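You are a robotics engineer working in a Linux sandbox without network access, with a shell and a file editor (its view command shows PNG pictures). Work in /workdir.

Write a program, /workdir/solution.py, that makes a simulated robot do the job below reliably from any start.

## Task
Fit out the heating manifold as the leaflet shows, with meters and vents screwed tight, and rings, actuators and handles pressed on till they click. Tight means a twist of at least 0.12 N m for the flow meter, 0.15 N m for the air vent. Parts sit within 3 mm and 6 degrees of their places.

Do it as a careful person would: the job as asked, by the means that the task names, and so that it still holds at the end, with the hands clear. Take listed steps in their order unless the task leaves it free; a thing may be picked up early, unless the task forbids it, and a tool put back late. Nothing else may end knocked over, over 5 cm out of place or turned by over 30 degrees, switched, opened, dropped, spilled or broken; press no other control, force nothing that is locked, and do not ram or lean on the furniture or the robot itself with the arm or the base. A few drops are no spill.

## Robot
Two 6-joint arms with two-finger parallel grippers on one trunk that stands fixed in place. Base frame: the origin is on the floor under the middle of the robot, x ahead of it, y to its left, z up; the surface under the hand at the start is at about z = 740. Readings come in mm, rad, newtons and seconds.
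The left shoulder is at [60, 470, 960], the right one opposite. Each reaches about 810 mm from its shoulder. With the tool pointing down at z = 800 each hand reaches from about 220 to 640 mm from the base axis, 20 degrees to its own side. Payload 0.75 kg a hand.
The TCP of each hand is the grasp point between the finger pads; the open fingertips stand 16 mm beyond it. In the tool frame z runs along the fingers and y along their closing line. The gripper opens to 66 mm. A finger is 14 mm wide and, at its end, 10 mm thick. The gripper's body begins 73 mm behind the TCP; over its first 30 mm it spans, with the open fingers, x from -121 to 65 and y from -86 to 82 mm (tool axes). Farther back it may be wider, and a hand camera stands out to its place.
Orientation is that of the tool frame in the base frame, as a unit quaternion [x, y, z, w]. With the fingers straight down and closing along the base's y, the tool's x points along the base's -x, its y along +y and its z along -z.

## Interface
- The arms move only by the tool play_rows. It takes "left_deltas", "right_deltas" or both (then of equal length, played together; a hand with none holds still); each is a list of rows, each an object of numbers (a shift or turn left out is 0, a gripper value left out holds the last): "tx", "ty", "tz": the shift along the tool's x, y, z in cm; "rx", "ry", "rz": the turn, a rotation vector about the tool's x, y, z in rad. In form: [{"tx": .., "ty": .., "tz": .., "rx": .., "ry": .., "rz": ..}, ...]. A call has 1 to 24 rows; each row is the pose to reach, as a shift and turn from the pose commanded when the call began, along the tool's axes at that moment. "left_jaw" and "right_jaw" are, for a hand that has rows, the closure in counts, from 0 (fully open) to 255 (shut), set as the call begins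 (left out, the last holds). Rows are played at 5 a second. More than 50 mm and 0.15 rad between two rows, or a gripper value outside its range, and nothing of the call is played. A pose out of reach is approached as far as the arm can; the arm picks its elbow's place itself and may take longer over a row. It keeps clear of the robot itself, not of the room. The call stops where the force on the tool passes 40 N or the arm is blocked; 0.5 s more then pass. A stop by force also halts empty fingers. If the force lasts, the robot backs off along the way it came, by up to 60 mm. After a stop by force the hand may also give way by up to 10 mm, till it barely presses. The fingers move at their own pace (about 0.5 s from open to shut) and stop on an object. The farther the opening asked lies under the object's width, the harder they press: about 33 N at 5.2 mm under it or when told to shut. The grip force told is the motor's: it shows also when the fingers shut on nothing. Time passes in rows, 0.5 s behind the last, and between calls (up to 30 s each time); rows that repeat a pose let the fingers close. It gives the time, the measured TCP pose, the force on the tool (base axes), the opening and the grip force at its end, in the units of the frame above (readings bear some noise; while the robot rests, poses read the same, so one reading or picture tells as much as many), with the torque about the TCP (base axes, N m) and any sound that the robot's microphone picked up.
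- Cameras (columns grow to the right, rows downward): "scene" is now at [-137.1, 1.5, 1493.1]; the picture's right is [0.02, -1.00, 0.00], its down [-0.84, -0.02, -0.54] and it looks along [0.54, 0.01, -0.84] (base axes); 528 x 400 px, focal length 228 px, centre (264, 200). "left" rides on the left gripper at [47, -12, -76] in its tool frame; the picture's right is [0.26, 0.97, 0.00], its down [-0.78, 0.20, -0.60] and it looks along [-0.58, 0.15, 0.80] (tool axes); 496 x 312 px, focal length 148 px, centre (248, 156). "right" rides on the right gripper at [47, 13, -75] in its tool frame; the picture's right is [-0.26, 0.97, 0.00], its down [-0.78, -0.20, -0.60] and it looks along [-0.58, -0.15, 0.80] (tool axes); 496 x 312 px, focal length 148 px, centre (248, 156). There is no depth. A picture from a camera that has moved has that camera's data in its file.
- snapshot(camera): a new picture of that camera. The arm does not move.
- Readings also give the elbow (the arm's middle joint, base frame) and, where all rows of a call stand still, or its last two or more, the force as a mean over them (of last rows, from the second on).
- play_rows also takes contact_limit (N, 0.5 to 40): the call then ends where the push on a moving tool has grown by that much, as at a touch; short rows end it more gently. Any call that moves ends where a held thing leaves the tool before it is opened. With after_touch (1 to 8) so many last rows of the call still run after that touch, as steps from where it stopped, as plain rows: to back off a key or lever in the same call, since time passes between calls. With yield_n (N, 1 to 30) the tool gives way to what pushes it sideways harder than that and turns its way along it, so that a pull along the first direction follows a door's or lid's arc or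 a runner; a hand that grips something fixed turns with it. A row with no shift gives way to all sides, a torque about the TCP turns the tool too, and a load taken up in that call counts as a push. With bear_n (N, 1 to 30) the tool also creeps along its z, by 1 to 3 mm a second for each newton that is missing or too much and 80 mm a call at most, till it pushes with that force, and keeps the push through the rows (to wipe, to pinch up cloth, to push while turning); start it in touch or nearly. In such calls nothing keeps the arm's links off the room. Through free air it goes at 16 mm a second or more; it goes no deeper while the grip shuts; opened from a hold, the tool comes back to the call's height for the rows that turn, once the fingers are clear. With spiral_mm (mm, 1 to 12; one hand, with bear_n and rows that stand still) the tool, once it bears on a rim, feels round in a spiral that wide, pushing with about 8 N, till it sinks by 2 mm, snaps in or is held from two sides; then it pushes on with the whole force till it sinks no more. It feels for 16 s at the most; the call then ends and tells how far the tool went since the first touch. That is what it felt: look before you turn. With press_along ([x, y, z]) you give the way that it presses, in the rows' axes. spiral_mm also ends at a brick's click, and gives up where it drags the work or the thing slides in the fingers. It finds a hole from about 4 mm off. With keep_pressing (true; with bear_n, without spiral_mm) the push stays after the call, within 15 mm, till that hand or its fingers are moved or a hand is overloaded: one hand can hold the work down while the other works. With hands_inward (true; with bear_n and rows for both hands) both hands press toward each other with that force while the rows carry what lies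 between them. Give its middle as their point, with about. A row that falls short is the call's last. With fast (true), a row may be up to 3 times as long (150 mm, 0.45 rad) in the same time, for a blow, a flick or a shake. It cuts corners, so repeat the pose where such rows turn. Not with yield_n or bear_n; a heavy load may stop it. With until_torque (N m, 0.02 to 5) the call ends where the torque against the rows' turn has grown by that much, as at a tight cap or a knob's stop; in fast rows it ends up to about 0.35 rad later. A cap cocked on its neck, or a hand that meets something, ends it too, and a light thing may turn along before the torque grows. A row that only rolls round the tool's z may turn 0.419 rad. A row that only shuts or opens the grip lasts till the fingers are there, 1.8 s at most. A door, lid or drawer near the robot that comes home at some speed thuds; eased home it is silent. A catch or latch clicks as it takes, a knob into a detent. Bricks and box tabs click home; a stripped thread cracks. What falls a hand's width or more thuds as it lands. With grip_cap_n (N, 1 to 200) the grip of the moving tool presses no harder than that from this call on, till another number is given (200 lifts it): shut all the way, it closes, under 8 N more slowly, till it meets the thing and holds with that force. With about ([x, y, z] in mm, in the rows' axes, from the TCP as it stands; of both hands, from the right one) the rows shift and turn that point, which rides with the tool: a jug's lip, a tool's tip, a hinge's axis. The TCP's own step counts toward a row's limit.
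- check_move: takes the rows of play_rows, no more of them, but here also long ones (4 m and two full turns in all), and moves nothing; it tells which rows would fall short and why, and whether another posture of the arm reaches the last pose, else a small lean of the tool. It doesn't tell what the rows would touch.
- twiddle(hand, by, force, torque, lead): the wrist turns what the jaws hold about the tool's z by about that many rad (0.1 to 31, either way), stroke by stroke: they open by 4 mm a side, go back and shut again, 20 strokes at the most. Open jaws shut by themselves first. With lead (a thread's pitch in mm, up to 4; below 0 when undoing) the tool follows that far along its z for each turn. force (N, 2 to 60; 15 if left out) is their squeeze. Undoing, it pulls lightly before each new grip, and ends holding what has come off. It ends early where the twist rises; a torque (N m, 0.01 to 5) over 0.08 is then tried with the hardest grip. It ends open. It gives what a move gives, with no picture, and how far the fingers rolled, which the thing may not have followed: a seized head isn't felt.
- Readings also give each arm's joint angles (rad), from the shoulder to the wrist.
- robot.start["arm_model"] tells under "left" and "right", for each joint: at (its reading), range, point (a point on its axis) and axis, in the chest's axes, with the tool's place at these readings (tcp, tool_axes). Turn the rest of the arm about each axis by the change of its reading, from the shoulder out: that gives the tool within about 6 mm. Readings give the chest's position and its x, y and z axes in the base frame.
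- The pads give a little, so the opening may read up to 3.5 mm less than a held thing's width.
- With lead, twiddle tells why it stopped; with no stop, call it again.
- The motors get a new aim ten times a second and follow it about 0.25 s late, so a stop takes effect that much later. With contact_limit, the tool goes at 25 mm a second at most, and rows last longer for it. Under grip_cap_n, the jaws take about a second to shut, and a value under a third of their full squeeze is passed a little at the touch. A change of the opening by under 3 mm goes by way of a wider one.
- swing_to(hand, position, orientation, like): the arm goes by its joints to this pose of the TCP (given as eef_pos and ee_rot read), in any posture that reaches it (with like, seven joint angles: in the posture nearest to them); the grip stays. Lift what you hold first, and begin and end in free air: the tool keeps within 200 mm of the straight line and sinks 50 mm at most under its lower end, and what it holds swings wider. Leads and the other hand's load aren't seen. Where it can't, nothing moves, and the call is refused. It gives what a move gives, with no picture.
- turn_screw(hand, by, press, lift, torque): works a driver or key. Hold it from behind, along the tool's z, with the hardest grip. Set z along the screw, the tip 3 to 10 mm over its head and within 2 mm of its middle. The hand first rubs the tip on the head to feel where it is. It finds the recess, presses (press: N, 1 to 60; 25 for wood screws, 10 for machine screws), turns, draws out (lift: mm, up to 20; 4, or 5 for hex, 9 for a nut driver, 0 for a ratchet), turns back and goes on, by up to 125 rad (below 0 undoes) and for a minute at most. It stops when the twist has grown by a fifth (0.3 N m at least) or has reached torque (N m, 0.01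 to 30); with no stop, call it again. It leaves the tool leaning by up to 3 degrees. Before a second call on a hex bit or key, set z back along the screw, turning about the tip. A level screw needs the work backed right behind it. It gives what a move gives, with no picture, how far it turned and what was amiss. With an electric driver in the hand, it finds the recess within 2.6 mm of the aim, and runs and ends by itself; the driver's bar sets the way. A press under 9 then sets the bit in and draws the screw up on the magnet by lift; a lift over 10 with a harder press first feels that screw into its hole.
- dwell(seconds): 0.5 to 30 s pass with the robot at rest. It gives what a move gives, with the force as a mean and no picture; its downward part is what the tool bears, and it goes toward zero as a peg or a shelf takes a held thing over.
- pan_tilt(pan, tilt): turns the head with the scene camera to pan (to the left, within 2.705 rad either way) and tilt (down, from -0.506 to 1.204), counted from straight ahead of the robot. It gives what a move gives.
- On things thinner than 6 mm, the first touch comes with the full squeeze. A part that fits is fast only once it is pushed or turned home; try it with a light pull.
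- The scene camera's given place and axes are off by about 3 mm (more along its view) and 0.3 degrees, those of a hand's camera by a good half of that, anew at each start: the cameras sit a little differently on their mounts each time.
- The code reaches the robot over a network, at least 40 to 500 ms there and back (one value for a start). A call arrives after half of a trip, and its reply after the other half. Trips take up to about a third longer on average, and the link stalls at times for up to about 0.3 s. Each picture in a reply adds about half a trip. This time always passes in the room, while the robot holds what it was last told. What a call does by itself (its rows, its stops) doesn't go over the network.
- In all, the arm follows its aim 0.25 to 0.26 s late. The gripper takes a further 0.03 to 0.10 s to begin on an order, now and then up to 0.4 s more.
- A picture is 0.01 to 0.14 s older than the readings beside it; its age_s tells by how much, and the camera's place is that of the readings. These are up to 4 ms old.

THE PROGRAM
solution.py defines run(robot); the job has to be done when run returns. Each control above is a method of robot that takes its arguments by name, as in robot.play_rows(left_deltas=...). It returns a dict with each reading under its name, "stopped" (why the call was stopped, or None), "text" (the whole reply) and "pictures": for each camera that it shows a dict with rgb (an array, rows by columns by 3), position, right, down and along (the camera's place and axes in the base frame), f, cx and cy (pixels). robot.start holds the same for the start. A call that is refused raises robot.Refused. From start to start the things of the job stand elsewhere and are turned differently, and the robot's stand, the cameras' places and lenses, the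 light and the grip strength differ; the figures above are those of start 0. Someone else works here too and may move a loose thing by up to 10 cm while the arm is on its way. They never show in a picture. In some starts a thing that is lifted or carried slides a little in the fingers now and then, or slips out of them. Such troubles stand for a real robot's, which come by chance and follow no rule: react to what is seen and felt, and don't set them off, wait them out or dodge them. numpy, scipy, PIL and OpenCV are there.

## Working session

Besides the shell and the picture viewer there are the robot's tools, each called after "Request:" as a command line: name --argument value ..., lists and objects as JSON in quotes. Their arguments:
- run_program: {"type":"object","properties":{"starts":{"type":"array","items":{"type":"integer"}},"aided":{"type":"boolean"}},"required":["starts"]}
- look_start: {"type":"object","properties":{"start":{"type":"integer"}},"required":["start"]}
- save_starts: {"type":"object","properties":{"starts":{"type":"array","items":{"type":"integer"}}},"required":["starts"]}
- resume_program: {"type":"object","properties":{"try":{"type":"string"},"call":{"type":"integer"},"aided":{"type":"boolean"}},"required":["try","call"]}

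Start 0 reads:
clock: 0.0
left_eef_pos: [432.1, 294.2, 1034.4]
left_ee_rot: [0.001, 1.0, 0.005, -0.009]
left_ft_force: [0.2, -0.4, 0.1]
left_moment: [-0.02, 0.03, 0.0]
left_width: 65.9
left_finger_force: 0.1
left_joint angles: [0.443, 0.194, 0.0, 1.407, -0.002, 1.564, 0.438]
left_elbow: [164.1, 417.9, 1242.3]
right_eef_pos: [348.6, -46.5, 1003.9]
right_ee_rot: [-0.003, 1.0, -0.01, -0.006]
right_ft_force: [0.1, -0.1, -0.3]
right_moment: [0.0, -0.03, 0.0]
right_width: 66.0
right_finger_force: 0.1
right_joint angles: [0.972, 0.6, 0.0, 0.871, 0.0, 1.695, 0.965]
right_elbow: [184.7, -287.7, 1174.3]
chest position: [0.1, 0.1, 959.9]
chest axes: [[1.0, 0.0004, 0.0], [-0.0004, 1.0, 0.0], [0.0, 0.0, 1.0]]
head pan, tilt: [0.023, 0.995]
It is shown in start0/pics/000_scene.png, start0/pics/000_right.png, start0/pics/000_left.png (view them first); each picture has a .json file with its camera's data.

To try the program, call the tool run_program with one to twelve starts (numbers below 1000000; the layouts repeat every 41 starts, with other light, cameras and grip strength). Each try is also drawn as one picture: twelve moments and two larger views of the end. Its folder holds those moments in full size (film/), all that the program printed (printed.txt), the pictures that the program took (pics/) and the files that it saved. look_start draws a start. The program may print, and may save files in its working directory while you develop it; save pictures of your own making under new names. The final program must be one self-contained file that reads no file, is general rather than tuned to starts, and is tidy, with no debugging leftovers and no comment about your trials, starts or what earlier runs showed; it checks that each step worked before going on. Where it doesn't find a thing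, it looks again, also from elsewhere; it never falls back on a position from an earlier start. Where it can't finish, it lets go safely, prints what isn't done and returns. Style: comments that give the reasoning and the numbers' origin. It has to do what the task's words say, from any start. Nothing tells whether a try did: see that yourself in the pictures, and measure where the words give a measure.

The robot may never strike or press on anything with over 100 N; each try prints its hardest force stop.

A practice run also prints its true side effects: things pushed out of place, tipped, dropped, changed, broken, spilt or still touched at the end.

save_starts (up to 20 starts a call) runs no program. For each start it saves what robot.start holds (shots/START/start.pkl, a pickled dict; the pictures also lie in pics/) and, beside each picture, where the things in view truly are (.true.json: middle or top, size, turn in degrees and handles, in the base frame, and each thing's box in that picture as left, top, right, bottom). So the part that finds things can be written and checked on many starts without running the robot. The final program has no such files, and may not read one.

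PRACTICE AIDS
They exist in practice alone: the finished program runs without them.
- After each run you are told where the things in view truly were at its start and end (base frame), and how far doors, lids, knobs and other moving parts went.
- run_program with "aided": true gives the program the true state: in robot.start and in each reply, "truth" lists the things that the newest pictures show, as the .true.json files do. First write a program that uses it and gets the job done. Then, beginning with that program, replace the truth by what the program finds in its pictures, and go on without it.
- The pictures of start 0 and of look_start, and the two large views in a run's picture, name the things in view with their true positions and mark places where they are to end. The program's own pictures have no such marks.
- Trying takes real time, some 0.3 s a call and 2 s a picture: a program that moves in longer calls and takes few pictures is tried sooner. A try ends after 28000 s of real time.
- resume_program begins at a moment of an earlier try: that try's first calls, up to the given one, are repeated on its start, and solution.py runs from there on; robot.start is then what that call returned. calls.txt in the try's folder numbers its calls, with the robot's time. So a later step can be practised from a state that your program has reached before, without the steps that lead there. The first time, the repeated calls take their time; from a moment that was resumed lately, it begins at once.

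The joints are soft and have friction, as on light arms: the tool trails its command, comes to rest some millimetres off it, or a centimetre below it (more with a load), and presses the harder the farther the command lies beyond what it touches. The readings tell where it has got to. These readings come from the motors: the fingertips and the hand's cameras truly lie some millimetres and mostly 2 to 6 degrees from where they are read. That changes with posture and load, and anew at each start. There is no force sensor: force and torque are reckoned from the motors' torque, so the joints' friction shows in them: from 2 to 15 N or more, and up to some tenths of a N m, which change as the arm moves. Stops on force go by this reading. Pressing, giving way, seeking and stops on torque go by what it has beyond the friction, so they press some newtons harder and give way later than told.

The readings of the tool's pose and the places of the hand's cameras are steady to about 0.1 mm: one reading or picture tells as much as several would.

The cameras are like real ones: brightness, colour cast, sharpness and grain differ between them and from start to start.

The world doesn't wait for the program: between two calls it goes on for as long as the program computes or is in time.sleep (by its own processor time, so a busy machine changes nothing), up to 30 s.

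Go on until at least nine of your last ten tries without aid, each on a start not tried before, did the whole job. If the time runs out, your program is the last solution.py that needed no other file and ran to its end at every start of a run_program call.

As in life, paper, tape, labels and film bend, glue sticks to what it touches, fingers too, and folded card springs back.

```bash
cd /workdir; ls -laR . | head -50; cat start0/pics/*.json; nproc; free -g; python3 -V; pip list 2>/dev/null
```

```text
.:
total 16
drwxr-xr-x  4 agent agent 4096 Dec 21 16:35 .
drwxr-xr-x 22 root  root  4096 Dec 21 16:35 ..
drwxr-xr-x  2 agent agent 4096 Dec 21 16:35 pics
drwxr-xr-x  3 agent agent 4096 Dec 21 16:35 start0

./pics:
total 8
drwxr-xr-x 2 agent agent 4096 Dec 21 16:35 .
drwxr-xr-x 4 agent agent 4096 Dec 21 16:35 ..

./start0:
total 12
drwxr-xr-x 3 agent agent 4096 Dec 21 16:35 .
drwxr-xr-x 4 agent agent 4096 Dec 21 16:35 ..
drwxr-xr-x 2 agent agent 4096 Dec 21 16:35 pics

./start0/pics:
total 784
drwxr-xr-x 2 agent agent   4096 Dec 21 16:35 .
drwxr-xr-x 3 agent agent   4096 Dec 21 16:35 ..
-rw-r--r-- 1 agent agent    194 Jan  1  1970 000_left.json
-rw-r--r-- 1 agent agent 229617 Jan  1  1970 000_left.png
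-rw-r--r-- 1 agent agent    198 Jan  1  1970 000_right.json
-rw-r--r-- 1 agent agent 250182 Jan  1  1970 000_right.png
-rw-r--r-- 1 agent agent    195 Jan  1  1970 000_scene.json
-rw-r--r-- 1 agent agent 290981 Jan  1  1970 000_scene.png
{"position": [386.6, 281.0, 1110.0], "right": [-0.2539, 0.9672, 0.0139], "down": [0.7866, 0.198, 0.5848], "along": [0.5628, 0.1594, -0.811], "f": 148.2, "cx": 248.0, "cy": 156.0, "age_s": 0.047}{"position": [301.7, -33.2, 1079.3], "right": [0.2486, 0.9683, -0.0235], "down": [0.7847, -0.1871, 0.5909], "along": [0.5678, -0.1654, -0.8063], "f": 148.2, "cx": 248.0, "cy": 156.0, "age_s": 0.046}{"position": [-137.1, 1.5, 1493.1], "right": [0.0224, -0.9997, 0.0], "down": [-0.8387, -0.0188, -0.5443], "along": [0.5441, 0.0122, -0.8389], "f": 227.7, "cx": 264.0, "cy": 200.0, "age_s": 0.054}2
               total        used        free      shared  buff/cache   available
Mem:               3           0           3           0           0           3
Swap:              0           0           0
Python 3.13.15
```

View /workdir/start0/pics/000_scene.png

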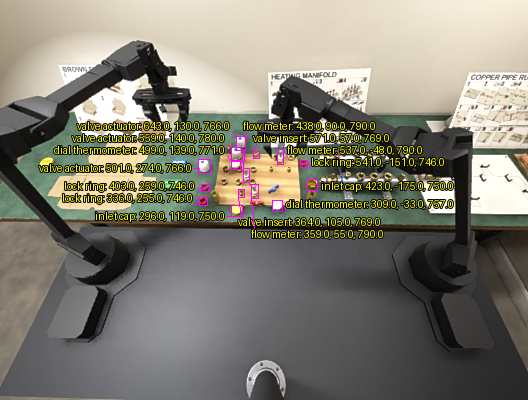

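View /workdir/start0/pics/000_right.png

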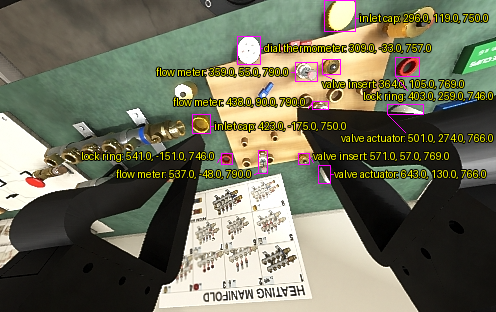

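View /workdir/start0/pics/000_left.png

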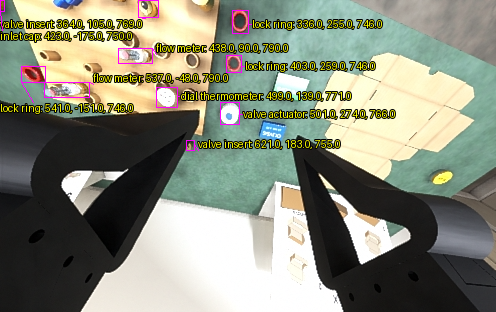

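Request:
save_starts --starts '[0,1,2,3,4,5,6,7,8,9,10,11,12,13,14,15,16,17,18,19]'

```text
shots/0: start.pkl, pics/000_scene.true.json, pics/000_right.true.json, pics/000_left.true.json
shots/1: start.pkl, pics/000_scene.true.json, pics/000_right.true.json, pics/000_left.true.json
shots/2: start.pkl, pics/000_scene.true.json, pics/000_right.true.json, pics/000_left.true.json
shots/3: start.pkl, pics/000_scene.true.json, pics/000_right.true.json, pics/000_left.true.json
shots/4: start.pkl, pics/000_scene.true.json, pics/000_right.true.json, pics/000_left.true.json
shots/5: start.pkl, pics/000_scene.true.json, pics/000_right.true.json, pics/000_left.true.json
shots/6: start.pkl, pics/000_scene.true.json, pics/000_right.true.json, pics/000_left.true.json
shots/7: start.pkl, pics/000_scene.true.json, pics/000_right.true.json, pics/000_left.true.json
shots/8: start.pkl, pics/000_scene.true.json, pics/000_right.true.json, pics/000_left.true.json
shots/9: start.pkl, pics/000_scene.true.json, pics/000_right.true.json, pics/000_left.true.json
shots/10: start.pkl, pics/000_scene.true.json, pics/000_right.true.json, pics/000_left.true.json
shots/11: start.pkl, pics/000_scene.true.json, pics/000_right.true.json, pics/000_left.true.json
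shots/12: start.pkl, pics/000_scene.true.json, pics/000_right.true.json, pics/000_left.true.json
shots/13: start.pkl, pics/000_scene.true.json, pics/000_right.true.json, pics/000_left.true.json
shots/14: start.pkl, pics/000_scene.true.json, pics/000_right.true.json, pics/000_left.true.json
shots/15: start.pkl, pics/000_scene.true.json, pics/000_right.true.json, pics/000_left.true.json
shots/16: start.pkl, pics/000_scene.true.json, pics/000_right.true.json, pics/000_left.true.json
shots/17: start.pkl, pics/000_scene.true.json, pics/000_right.true.json, pics/000_left.true.json
shots/18: start.pkl, pics/000_scene.true.json, pics/000_right.true.json, pics/000_left.true.json
shots/19: start.pkl, pics/000_scene.true.json, pics/000_right.true.json, pics/000_left.true.json
```

```bash
cd /workdir; ls -R shots | head -30; ls pics | head; python3 -c "
import numpy, scipy, cv2, PIL; print(numpy.__version__, scipy.__version__, cv2.__version__, PIL.__version__)"; python3 -c "import matplotlib" ; python3 -c "import torch"; python3 -c "import sklearn"; which gcc g++ cc
```

```text
shots:
0
1
10
11
12
13
14
15
16
17
18
19
2
3
4
5
6
7
8
9

shots/0:
pics
start.pkl

shots/0/pics:
000_left.json
000_left.png
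000_left.true.json
2.3.5 1.16.1 4.12.0 12.3.0Traceback (most recent call last):
  File "<string>", line 1, in <module>
    import matplotlib
ModuleNotFoundError: No module named 'matplotlib'
Traceback (most recent call last):
  File "<string>", line 1, in <module>
    import torch
ModuleNotFoundError: No module named 'torch'
Traceback (most recent call last):
  File "<string>", line 1, in <module>
    import sklearn
ModuleNotFoundError: No module named 'sklearn'
which: no gcc in (/usr/local/sbin:/usr/local/bin:/usr/sbin:/usr/bin:/sbin:/bin)
which: no g++ in (/usr/local/sbin:/usr/local/bin:/usr/sbin:/usr/bin:/sbin:/bin)
which: no cc in (/usr/local/sbin:/usr/local/bin:/usr/sbin:/usr/bin:/sbin:/bin)
```

```bash
cd /workdir; cat shots/0/pics/000_scene.true.json; echo; python3 -c "
import pickle
d=pickle.load(open('shots/0/start.pkl','rb'))
for k,v in d.items():
    if k=='pictures':
        for c,p in v.items(): print(c,{a:(b.shape if hasattr(b,'shape') and b.size>10 else b) for a,b in p.items()})
    else: print(k,':',v)
"
mkdir -p v; python3 -c "
from PIL import Image
for n in ['scene','left','right']:
    im=Image.open(f'shots/0/pics/000_{n}.png'); im.resize((im.width*3,im.height*3),Image.LANCZOS).save(f'v/s0_{n}.png')
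"
```

```text
{"time_s": 0.0, "things": [{"name": "valve insert", "centre": [364.0, 105.0, 769.0], "size": [23.0, 23.0, 31.0], "yaw": 51.0, "tilt": 0, "foot_top_z": [754.0, 785.0], "box": [238, 189, 244, 197]}, {"name": "valve insert", "centre": [621.0, 183.0, 755.0], "size": [23.0, 23.0, 31.0], "yaw": -154.0, "tilt": 0, "foot_top_z": [740.0, 771.0]}, {"name": "valve insert", "centre": [571.0, 57.0, 769.0], "size": [23.0, 23.0, 31.0], "yaw": -51.0, "tilt": 0, "foot_top_z": [754.0, 785.0], "box": [253, 151, 259, 158]}, {"name": "dial thermometer", "centre": [499.0, 139.0, 771.0], "size": [38.0, 38.0, 34.0], "yaw": 95.0, "tilt": 0, "foot_top_z": [754.0, 788.0], "box": [231, 160, 240, 169]}, {"name": "inlet cap", "centre": [296.0, 119.0, 750.0], "size": [38.0, 38.0, 20.0], "yaw": 94.0, "tilt": 0, "foot_top_z": [740.0, 760.0], "box": [231, 205, 242, 216]}, {"name": "dial thermometer", "centre": [309.0, -33.0, 757.0], "size": [38.0, 38.0, 34.0], "yaw": 104.0, "tilt": 0, "foot_top_z": [740.0, 774.0], "box": [272, 200, 282, 211]}, {"name": "inlet cap", "centre": [423.0, -175.0, 750.0], "size": [38.0, 38.0, 20.0], "yaw": 18.0, "tilt": 180, "foot_top_z": [740.0, 760.0], "box": [307, 179, 317, 190]}, {"name": "flow meter", "centre": [359.0, 55.0, 790.0], "size": [27.0, 23.0, 72.0], "yaw": 101.0, "tilt": 0, "foot_top_z": [754.0, 826.0], "box": [251, 184, 258, 198]}, {"name": "lock ring", "centre": [403.0, 259.0, 746.0], "size": [29.0, 29.0, 13.0], "yaw": -105.0, "tilt": 0, "foot_top_z": [740.0, 753.0], "box": [201, 184, 209, 191]}, {"name": "valve actuator", "centre": [559.0, 140.0, 780.0], "size": [39.0, 39.0, 52.0], "yaw": 136.0, "tilt": 0, "foot_top_z": [754.0, 807.0], "box": [231, 147, 242, 161]}, {"name": "flow meter", "centre": [438.0, 90.0, 790.0], "size": [27.0, 23.0, 72.0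], "yaw": 116.0, "tilt": 0, "foot_top_z": [754.0, 826.0], "box": [243, 168, 249, 182]}, {"name": "lock ring", "centre": [336.0, 255.0, 746.0], "size": [29.0, 29.0, 13.0], "yaw": -111.0, "tilt": 0, "foot_top_z": [740.0, 753.0], "box": [199, 197, 207, 205]}, {"name": "valve actuator", "centre": [501.0, 274.0, 766.0], "size": [39.0, 39.0, 52.0], "yaw": 127.0, "tilt": 0, "foot_top_z": [740.0, 793.0], "box": [198, 159, 210, 173]}, {"name": "flow meter", "centre": [537.0, -48.0, 790.0], "size": [27.0, 23.0, 72.0], "yaw": -70.0, "tilt": 0, "foot_top_z": [754.0, 826.0], "box": [277, 149, 283, 164]}, {"name": "lock ring", "centre": [541.0, -151.0, 746.0], "size": [29.0, 29.0, 13.0], "yaw": 156.0, "tilt": 0, "foot_top_z": [740.0, 753.0], "box": [300, 160, 307, 167]}, {"name": "valve actuator", "centre": [643.0, 130.0, 766.0], "size": [39.0, 39.0, 52.0], "yaw": -13.0, "tilt": 0, "foot_top_z": [740.0, 793.0], "box": [236, 136, 245, 150]}]}
stopped : None
text : clock: 0.0
left_eef_pos: [432.1, 294.2, 1034.4]
left_ee_rot: [0.001, 1.0, 0.005, -0.009]
left_ft_force: [0.2, -0.4, 0.1]
left_moment: [-0.02, 0.03, 0.0]
left_width: 65.9
left_finger_force: 0.1
left_joint angles: [0.443, 0.194, 0.0, 1.407, -0.002, 1.564, 0.438]
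left_elbow: [164.1, 417.9, 1242.3]
right_eef_pos: [348.6, -46.5, 1003.9]
right_ee_rot: [-0.003, 1.0, -0.01, -0.006]
right_ft_force: [0.1, -0.1, -0.3]
right_moment: [0.0, -0.03, 0.0]
right_width: 66.0
right_finger_force: 0.1
right_joint angles: [0.972, 0.6, 0.0, 0.871, 0.0, 1.695, 0.965]
right_elbow: [184.7, -287.7, 1174.3]
chest position: [0.1, 0.1, 959.9]
chest axes: [[1.0, 0.0004, 0.0], [-0.0004, 1.0, 0.0], [0.0, 0.0, 1.0]]
head pan, tilt: [0.023, 0.995]
clock : 0.0
left_eef_pos : [432.1, 294.2, 1034.4]
left_ee_rot : [0.001, 1.0, 0.005, -0.009]
left_ft_force : [0.2, -0.4, 0.1]
left_moment : [-0.02, 0.03, 0.0]
left_width : 65.9
left_finger_force : 0.1
left_joint angles : [0.443, 0.194, 0.0, 1.407, -0.002, 1.564, 0.438]
left_elbow : [164.1, 417.9, 1242.3]
right_eef_pos : [348.6, -46.5, 1003.9]
right_ee_rot : [-0.003, 1.0, -0.01, -0.006]
right_ft_force : [0.1, -0.1, -0.3]
right_moment : [0.0, -0.03, 0.0]
right_width : 66.0
right_finger_force : 0.1
right_joint angles : [0.972, 0.6, 0.0, 0.871, 0.0, 1.695, 0.965]
right_elbow : [184.7, -287.7, 1174.3]
chest position : [0.1, 0.1, 959.9]
chest axes : [[1.0, 0.0004, 0.0], [-0.0004, 1.0, 0.0], [0.0, 0.0, 1.0]]
head pan, tilt : [0.023, 0.995]
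scene {'position': array([-137.1,    1.5, 1493.1]), 'right': array([ 0.0224, -0.9997,  0.    ]), 'down': array([-0.8387, -0.0188, -0.5443]), 'along': array([ 0.5441,  0.0122, -0.8389]), 'f': 227.7, 'cx': 264.0, 'cy': 200.0, 'age_s': 0.054, 'rgb': (400, 528, 3)}
right {'position': array([ 301.7,  -33.2, 1079.3]), 'right': array([ 0.2486,  0.9683, -0.0235]), 'down': array([ 0.7847, -0.1871,  0.5909]), 'along': array([ 0.5678, -0.1654, -0.8063]), 'f': 148.2, 'cx': 248.0, 'cy': 156.0, 'age_s': 0.046, 'rgb': (312, 496, 3)}
left {'position': array([ 386.6,  281. , 1110. ]), 'right': array([-0.2539,  0.9672,  0.0139]), 'down': array([0.7866, 0.198 , 0.5848]), 'along': array([ 0.5628,  0.1594, -0.811 ]), 'f': 148.2, 'cx': 248.0, 'cy': 156.0, 'age_s': 0.047, 'rgb': (312, 496, 3)}
arm_model : {'left': {'at': [0.44244, 0.19338, 0.0, 1.40674, -0.00175, 1.56294, 0.43878], 'range': [[-3.05433, 3.05433], [-1.81514, 1.22173], [0.0, 0.0], [0.03491, 3.10669], [-3.05433, 3.05433], [-1.8326, 2.19911], [-3.05433, 3.05433]], 'point': [[60.0, 470.0, -48.0], [60.0, 470.0, 0.0], [60.0, 470.0, 0.0], [164.9, 420.3, 283.0], [345.6, 334.7, 277.1], [435.9, 291.9, 274.1], [434.0, 293.0, 169.4]], 'axis': [[0.0, 0.0, -1.0], [0.4282, 0.9037, 0.0], [0.0, 0.0, 0.0], [0.4282, 0.9037, 0.0], [-0.9033, 0.428, 0.0294], [0.4282, 0.9037, 0.0017], [0.0187, -0.0107, 0.9998]], 'slides': [False, False, False, False, False, False, False], 'tcp': [432.3, 294.0, 74.4], 'tool_axes': [[-0.9998, 0.0029, 0.018], [0.003, 0.9999, 0.0107], [-0.0179, 0.0107, -0.9998]]}, 'right': {'at': [0.97267, 0.60057, 0.0, 0.87057, -0.00017, 1.69454, 0.96517], 'range': [[-3.05433, 3.05433], [-1.81514, 1.22173], [0.0, 0.0], [0.03491, 3.10669], [-3.05433, 3.05433], [-1.8326, 2.19911], [-3.05433, 3.05433]], 'point': [[60.0, -470.0, -48.1], [60.0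, -470.0, 0.0], [60.0, -470.0, 0.0], [183.1, -289.3, 213.8], [295.2, -124.8, 233.7], [351.2, -42.6, 243.7], [349.8, -44.7, 138.9]], 'axis': [[0.0, 0.0, 1.0], [-0.8264, 0.563, 0.0], [0.0, 0.0, 0.0], [-0.8264, 0.563, 0.0], [0.5603, 0.8223, 0.0994], [-0.8264, 0.5631, -0.0001], [-0.0135, -0.0201, -0.9997]], 'slides': [False, False, False, False, False, False, False], 'tcp': [348.6, -46.6, 44.0], 'tool_axes': [[-0.9999, -0.0065, 0.0129], [-0.0068, 0.9998, -0.02], [-0.0128, -0.0201, -0.9997]]}}
```

View /workdir/v/s0_scene.png

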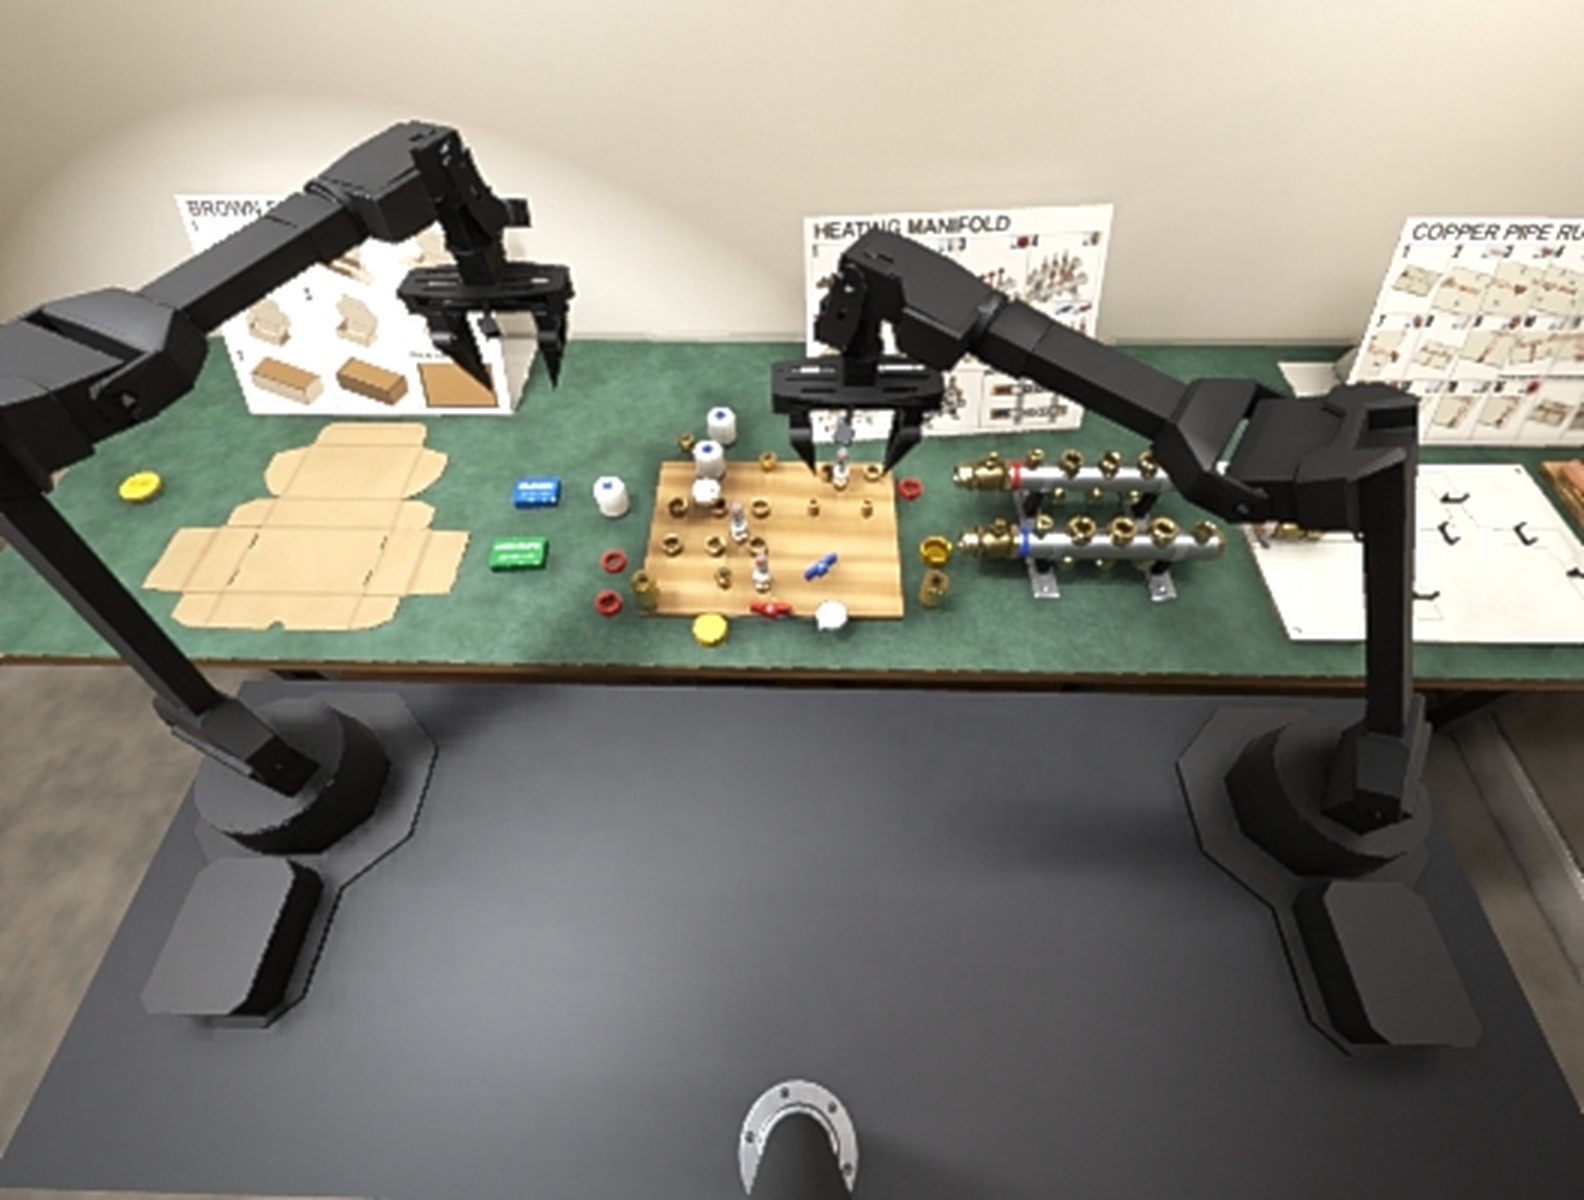

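View /workdir/v/s0_right.png

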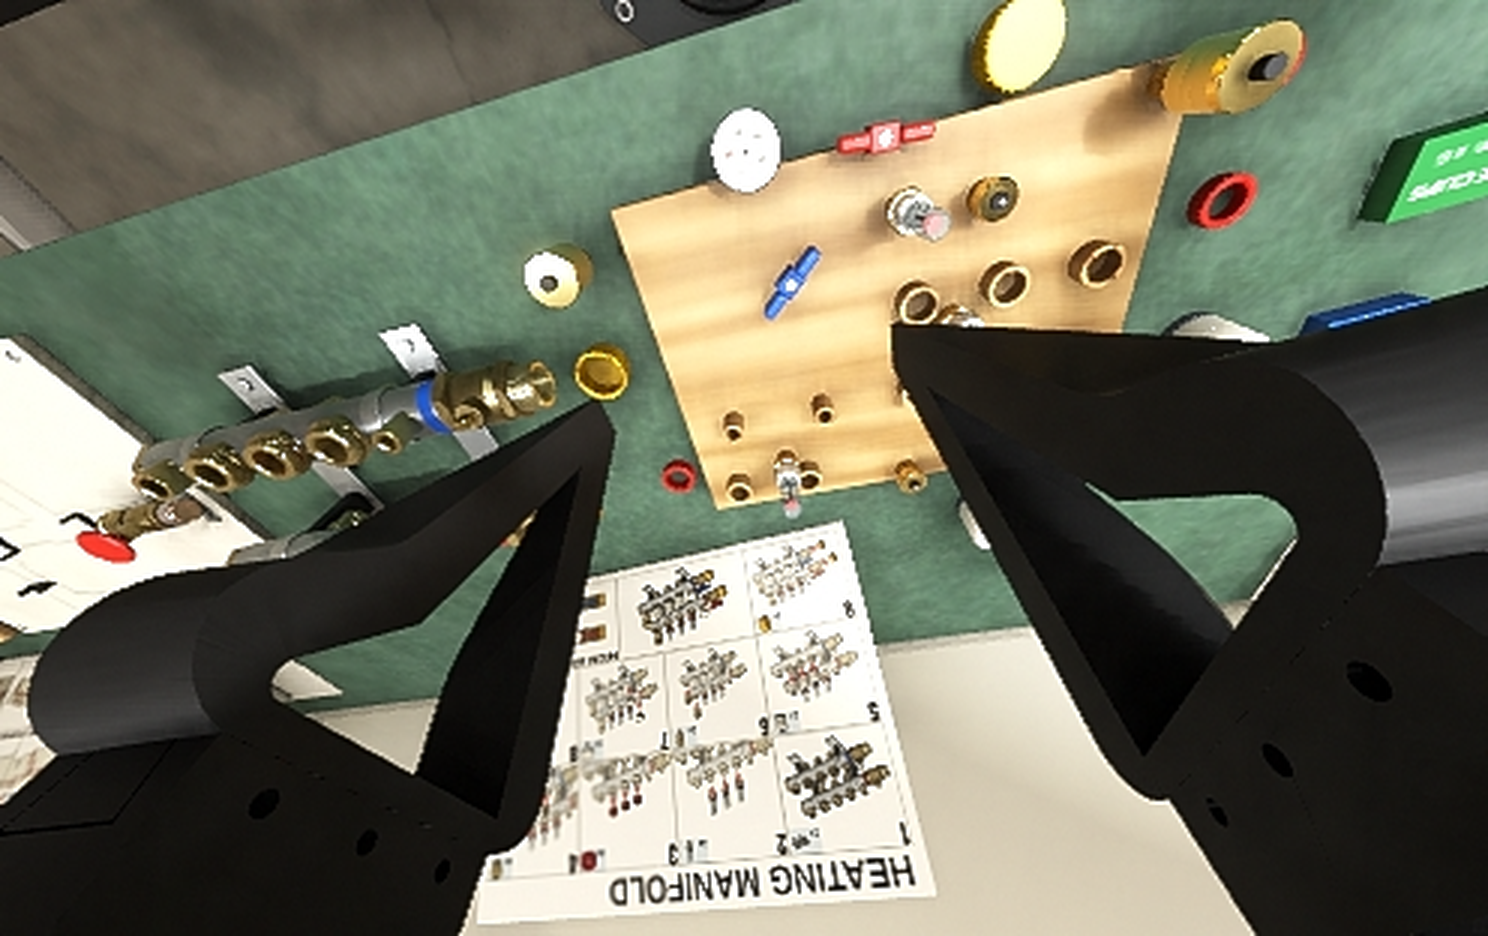

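```bash
cd /workdir; python3 -c "
from PIL import Image, ImageDraw
for k in range(2):
    W=Image.new('RGB',(2*840,5*360))
    for i in range(10):
        s=k*10+i
        im=Image.open(f'shots/{s}/pics/000_scene.png').crop((50,60,470,240)).resize((840,360),Image.LANCZOS)
        ImageDraw.Draw(im).text((5,5),str(s),fill=(255,0,0))
        W.paste(im,((i%2)*840,(i//2)*360))
    W.save(f'v/all{k}.png')
"; cat shots/0/pics/000_right.true.json | python3 -c "
import json,sys
for t in json.load(sys.stdin)['things']: print(t)"
```

```text
{'name': 'valve insert', 'centre': [364.0, 105.0, 769.0], 'size': [23.0, 23.0, 31.0], 'yaw': 51.0, 'tilt': 0, 'foot_top_z': [754.0, 785.0], 'box': [322, 59, 340, 74]}
{'name': 'valve insert', 'centre': [621.0, 183.0, 755.0], 'size': [23.0, 23.0, 31.0], 'yaw': -154.0, 'tilt': 0, 'foot_top_z': [740.0, 771.0]}
{'name': 'valve insert', 'centre': [571.0, 57.0, 769.0], 'size': [23.0, 23.0, 31.0], 'yaw': -51.0, 'tilt': 0, 'foot_top_z': [754.0, 785.0], 'box': [298, 153, 309, 164]}
{'name': 'dial thermometer', 'centre': [499.0, 139.0, 771.0], 'size': [38.0, 38.0, 34.0], 'yaw': 95.0, 'tilt': 0, 'foot_top_z': [754.0, 788.0]}
{'name': 'inlet cap', 'centre': [296.0, 119.0, 750.0], 'size': [38.0, 38.0, 20.0], 'yaw': 94.0, 'tilt': 0, 'foot_top_z': [740.0, 760.0], 'box': [324, 0, 355, 31]}
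{'name': 'dial thermometer', 'centre': [309.0, -33.0, 757.0], 'size': [38.0, 38.0, 34.0], 'yaw': 104.0, 'tilt': 0, 'foot_top_z': [740.0, 774.0], 'box': [237, 36, 260, 64]}
{'name': 'inlet cap', 'centre': [423.0, -175.0, 750.0], 'size': [38.0, 38.0, 20.0], 'yaw': 18.0, 'tilt': 180, 'foot_top_z': [740.0, 760.0], 'box': [192, 114, 210, 133]}
{'name': 'flow meter', 'centre': [359.0, 55.0, 790.0], 'size': [27.0, 23.0, 72.0], 'yaw': 101.0, 'tilt': 0, 'foot_top_z': [754.0, 826.0], 'box': [295, 62, 317, 81]}
{'name': 'lock ring', 'centre': [403.0, 259.0, 746.0], 'size': [29.0, 29.0, 13.0], 'yaw': -105.0, 'tilt': 0, 'foot_top_z': [740.0, 753.0], 'box': [395, 57, 419, 76]}
{'name': 'valve actuator', 'centre': [559.0, 140.0, 780.0], 'size': [39.0, 39.0, 52.0], 'yaw': 136.0, 'tilt': 0, 'foot_top_z': [754.0, 807.0]}
{'name': 'flow meter', 'centre': [438.0, 90.0, 790.0], 'size': [27.0, 23.0, 72.0], 'yaw': 116.0, 'tilt': 0, 'foot_top_z': [754.0, 826.0], 'box': [312, 101, 328, 109]}
{'name': 'lock ring', 'centre': [336.0, 255.0, 746.0], 'size': [29.0, 29.0, 13.0], 'yaw': -111.0, 'tilt': 0, 'foot_top_z': [740.0, 753.0]}
{'name': 'valve actuator', 'centre': [501.0, 274.0, 766.0], 'size': [39.0, 39.0, 52.0], 'yaw': 127.0, 'tilt': 0, 'foot_top_z': [740.0, 793.0], 'box': [387, 104, 423, 114]}
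{'name': 'flow meter', 'centre': [537.0, -48.0, 790.0], 'size': [27.0, 23.0, 72.0], 'yaw': -70.0, 'tilt': 0, 'foot_top_z': [754.0, 826.0], 'box': [258, 150, 267, 173]}
{'name': 'lock ring', 'centre': [541.0, -151.0, 746.0], 'size': [29.0, 29.0, 13.0], 'yaw': 156.0, 'tilt': 0, 'foot_top_z': [740.0, 753.0], 'box': [221, 153, 232, 164]}
{'name': 'valve actuator', 'centre': [643.0, 130.0, 766.0], 'size': [39.0, 39.0, 52.0], 'yaw': -13.0, 'tilt': 0, 'foot_top_z': [740.0, 793.0], 'box': [318, 165, 330, 183]}
```

View /workdir/v/all0.png

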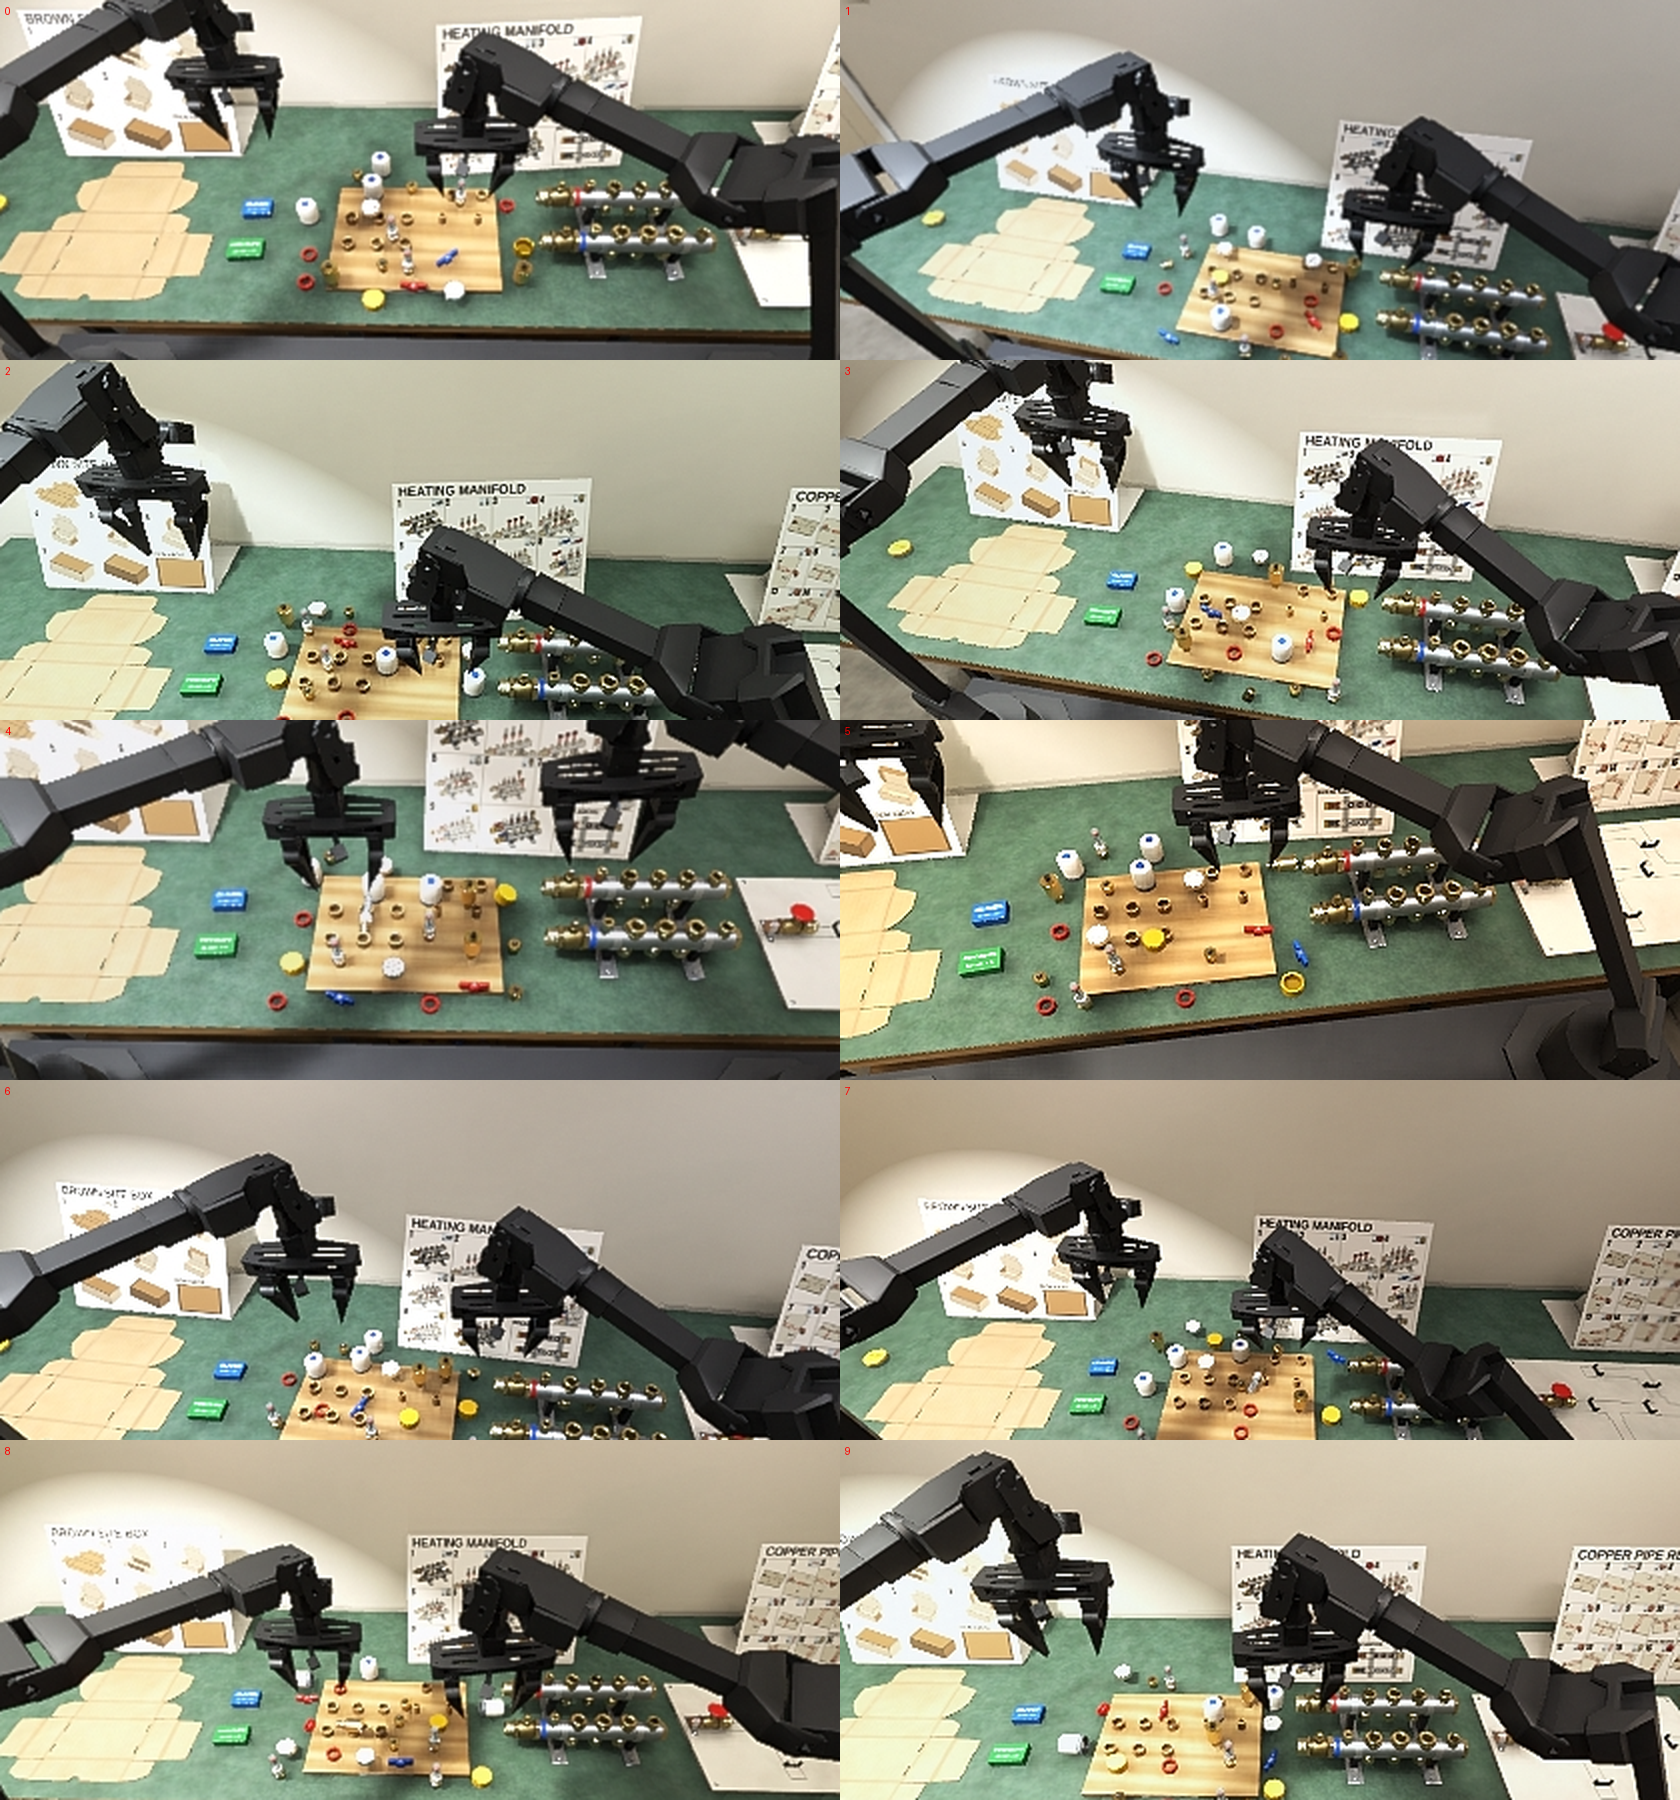

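View /workdir/v/all1.png

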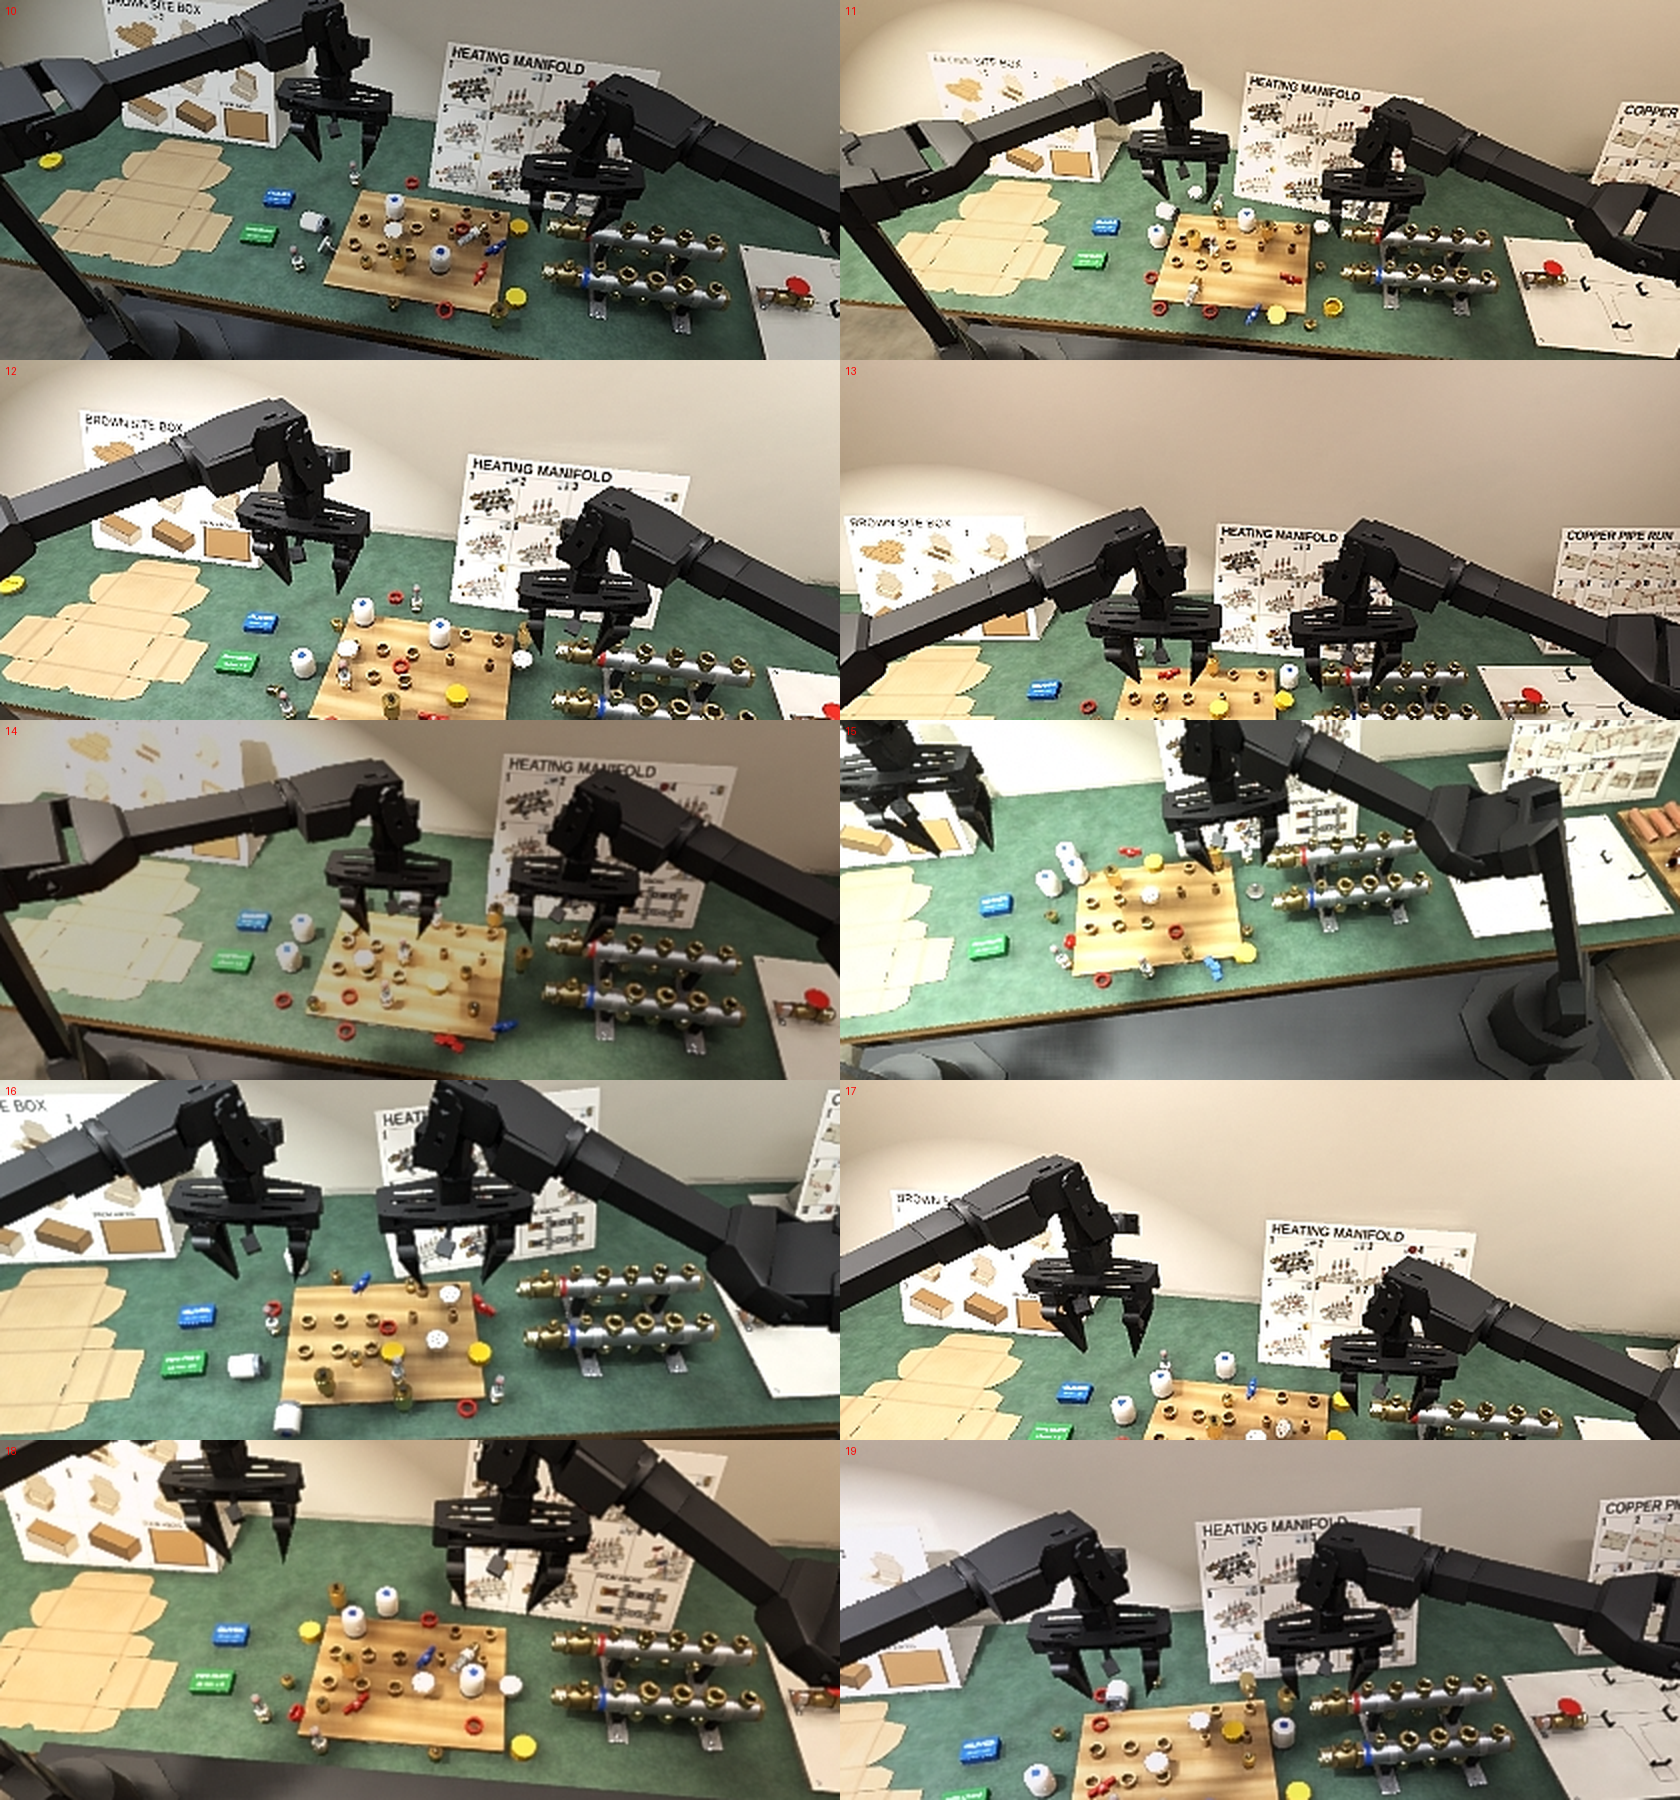

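Request:
save_starts --starts '[20,21,22,23,24,25,26,27,28,29,30,31,32,33,34,35,36,37,38,39]'

```text
shots/20: start.pkl, pics/000_scene.true.json, pics/000_right.true.json, pics/000_left.true.json
shots/21: start.pkl, pics/000_scene.true.json, pics/000_right.true.json, pics/000_left.true.json
shots/22: start.pkl, pics/000_scene.true.json, pics/000_right.true.json, pics/000_left.true.json
shots/23: start.pkl, pics/000_scene.true.json, pics/000_right.true.json, pics/000_left.true.json
shots/24: start.pkl, pics/000_scene.true.json, pics/000_right.true.json, pics/000_left.true.json
shots/25: start.pkl, pics/000_scene.true.json, pics/000_right.true.json, pics/000_left.true.json
shots/26: start.pkl, pics/000_scene.true.json, pics/000_right.true.json, pics/000_left.true.json
shots/27: start.pkl, pics/000_scene.true.json, pics/000_right.true.json, pics/000_left.true.json
shots/28: start.pkl, pics/000_scene.true.json, pics/000_right.true.json, pics/000_left.true.json
shots/29: start.pkl, pics/000_scene.true.json, pics/000_right.true.json, pics/000_left.true.json
shots/30: start.pkl, pics/000_scene.true.json, pics/000_right.true.json, pics/000_left.true.json
shots/31: start.pkl, pics/000_scene.true.json, pics/000_right.true.json, pics/000_left.true.json
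shots/32: start.pkl, pics/000_scene.true.json, pics/000_right.true.json, pics/000_left.true.json
shots/33: start.pkl, pics/000_scene.true.json, pics/000_right.true.json, pics/000_left.true.json
shots/34: start.pkl, pics/000_scene.true.json, pics/000_right.true.json, pics/000_left.true.json
shots/35: start.pkl, pics/000_scene.true.json, pics/000_right.true.json, pics/000_left.true.json
shots/36: start.pkl, pics/000_scene.true.json, pics/000_right.true.json, pics/000_left.true.json
shots/37: start.pkl, pics/000_scene.true.json, pics/000_right.true.json, pics/000_left.true.json
shots/38: start.pkl, pics/000_scene.true.json, pics/000_right.true.json, pics/000_left.true.json
shots/39: start.pkl, pics/000_scene.true.json, pics/000_right.true.json, pics/000_left.true.json
```

Request:
save_starts --starts '[40,41,42]'

```text
shots/40: start.pkl, pics/000_scene.true.json, pics/000_right.true.json, pics/000_left.true.json
shots/41: start.pkl, pics/000_scene.true.json, pics/000_right.true.json, pics/000_left.true.json
shots/42: start.pkl, pics/000_scene.true.json, pics/000_right.true.json, pics/000_left.true.json
```

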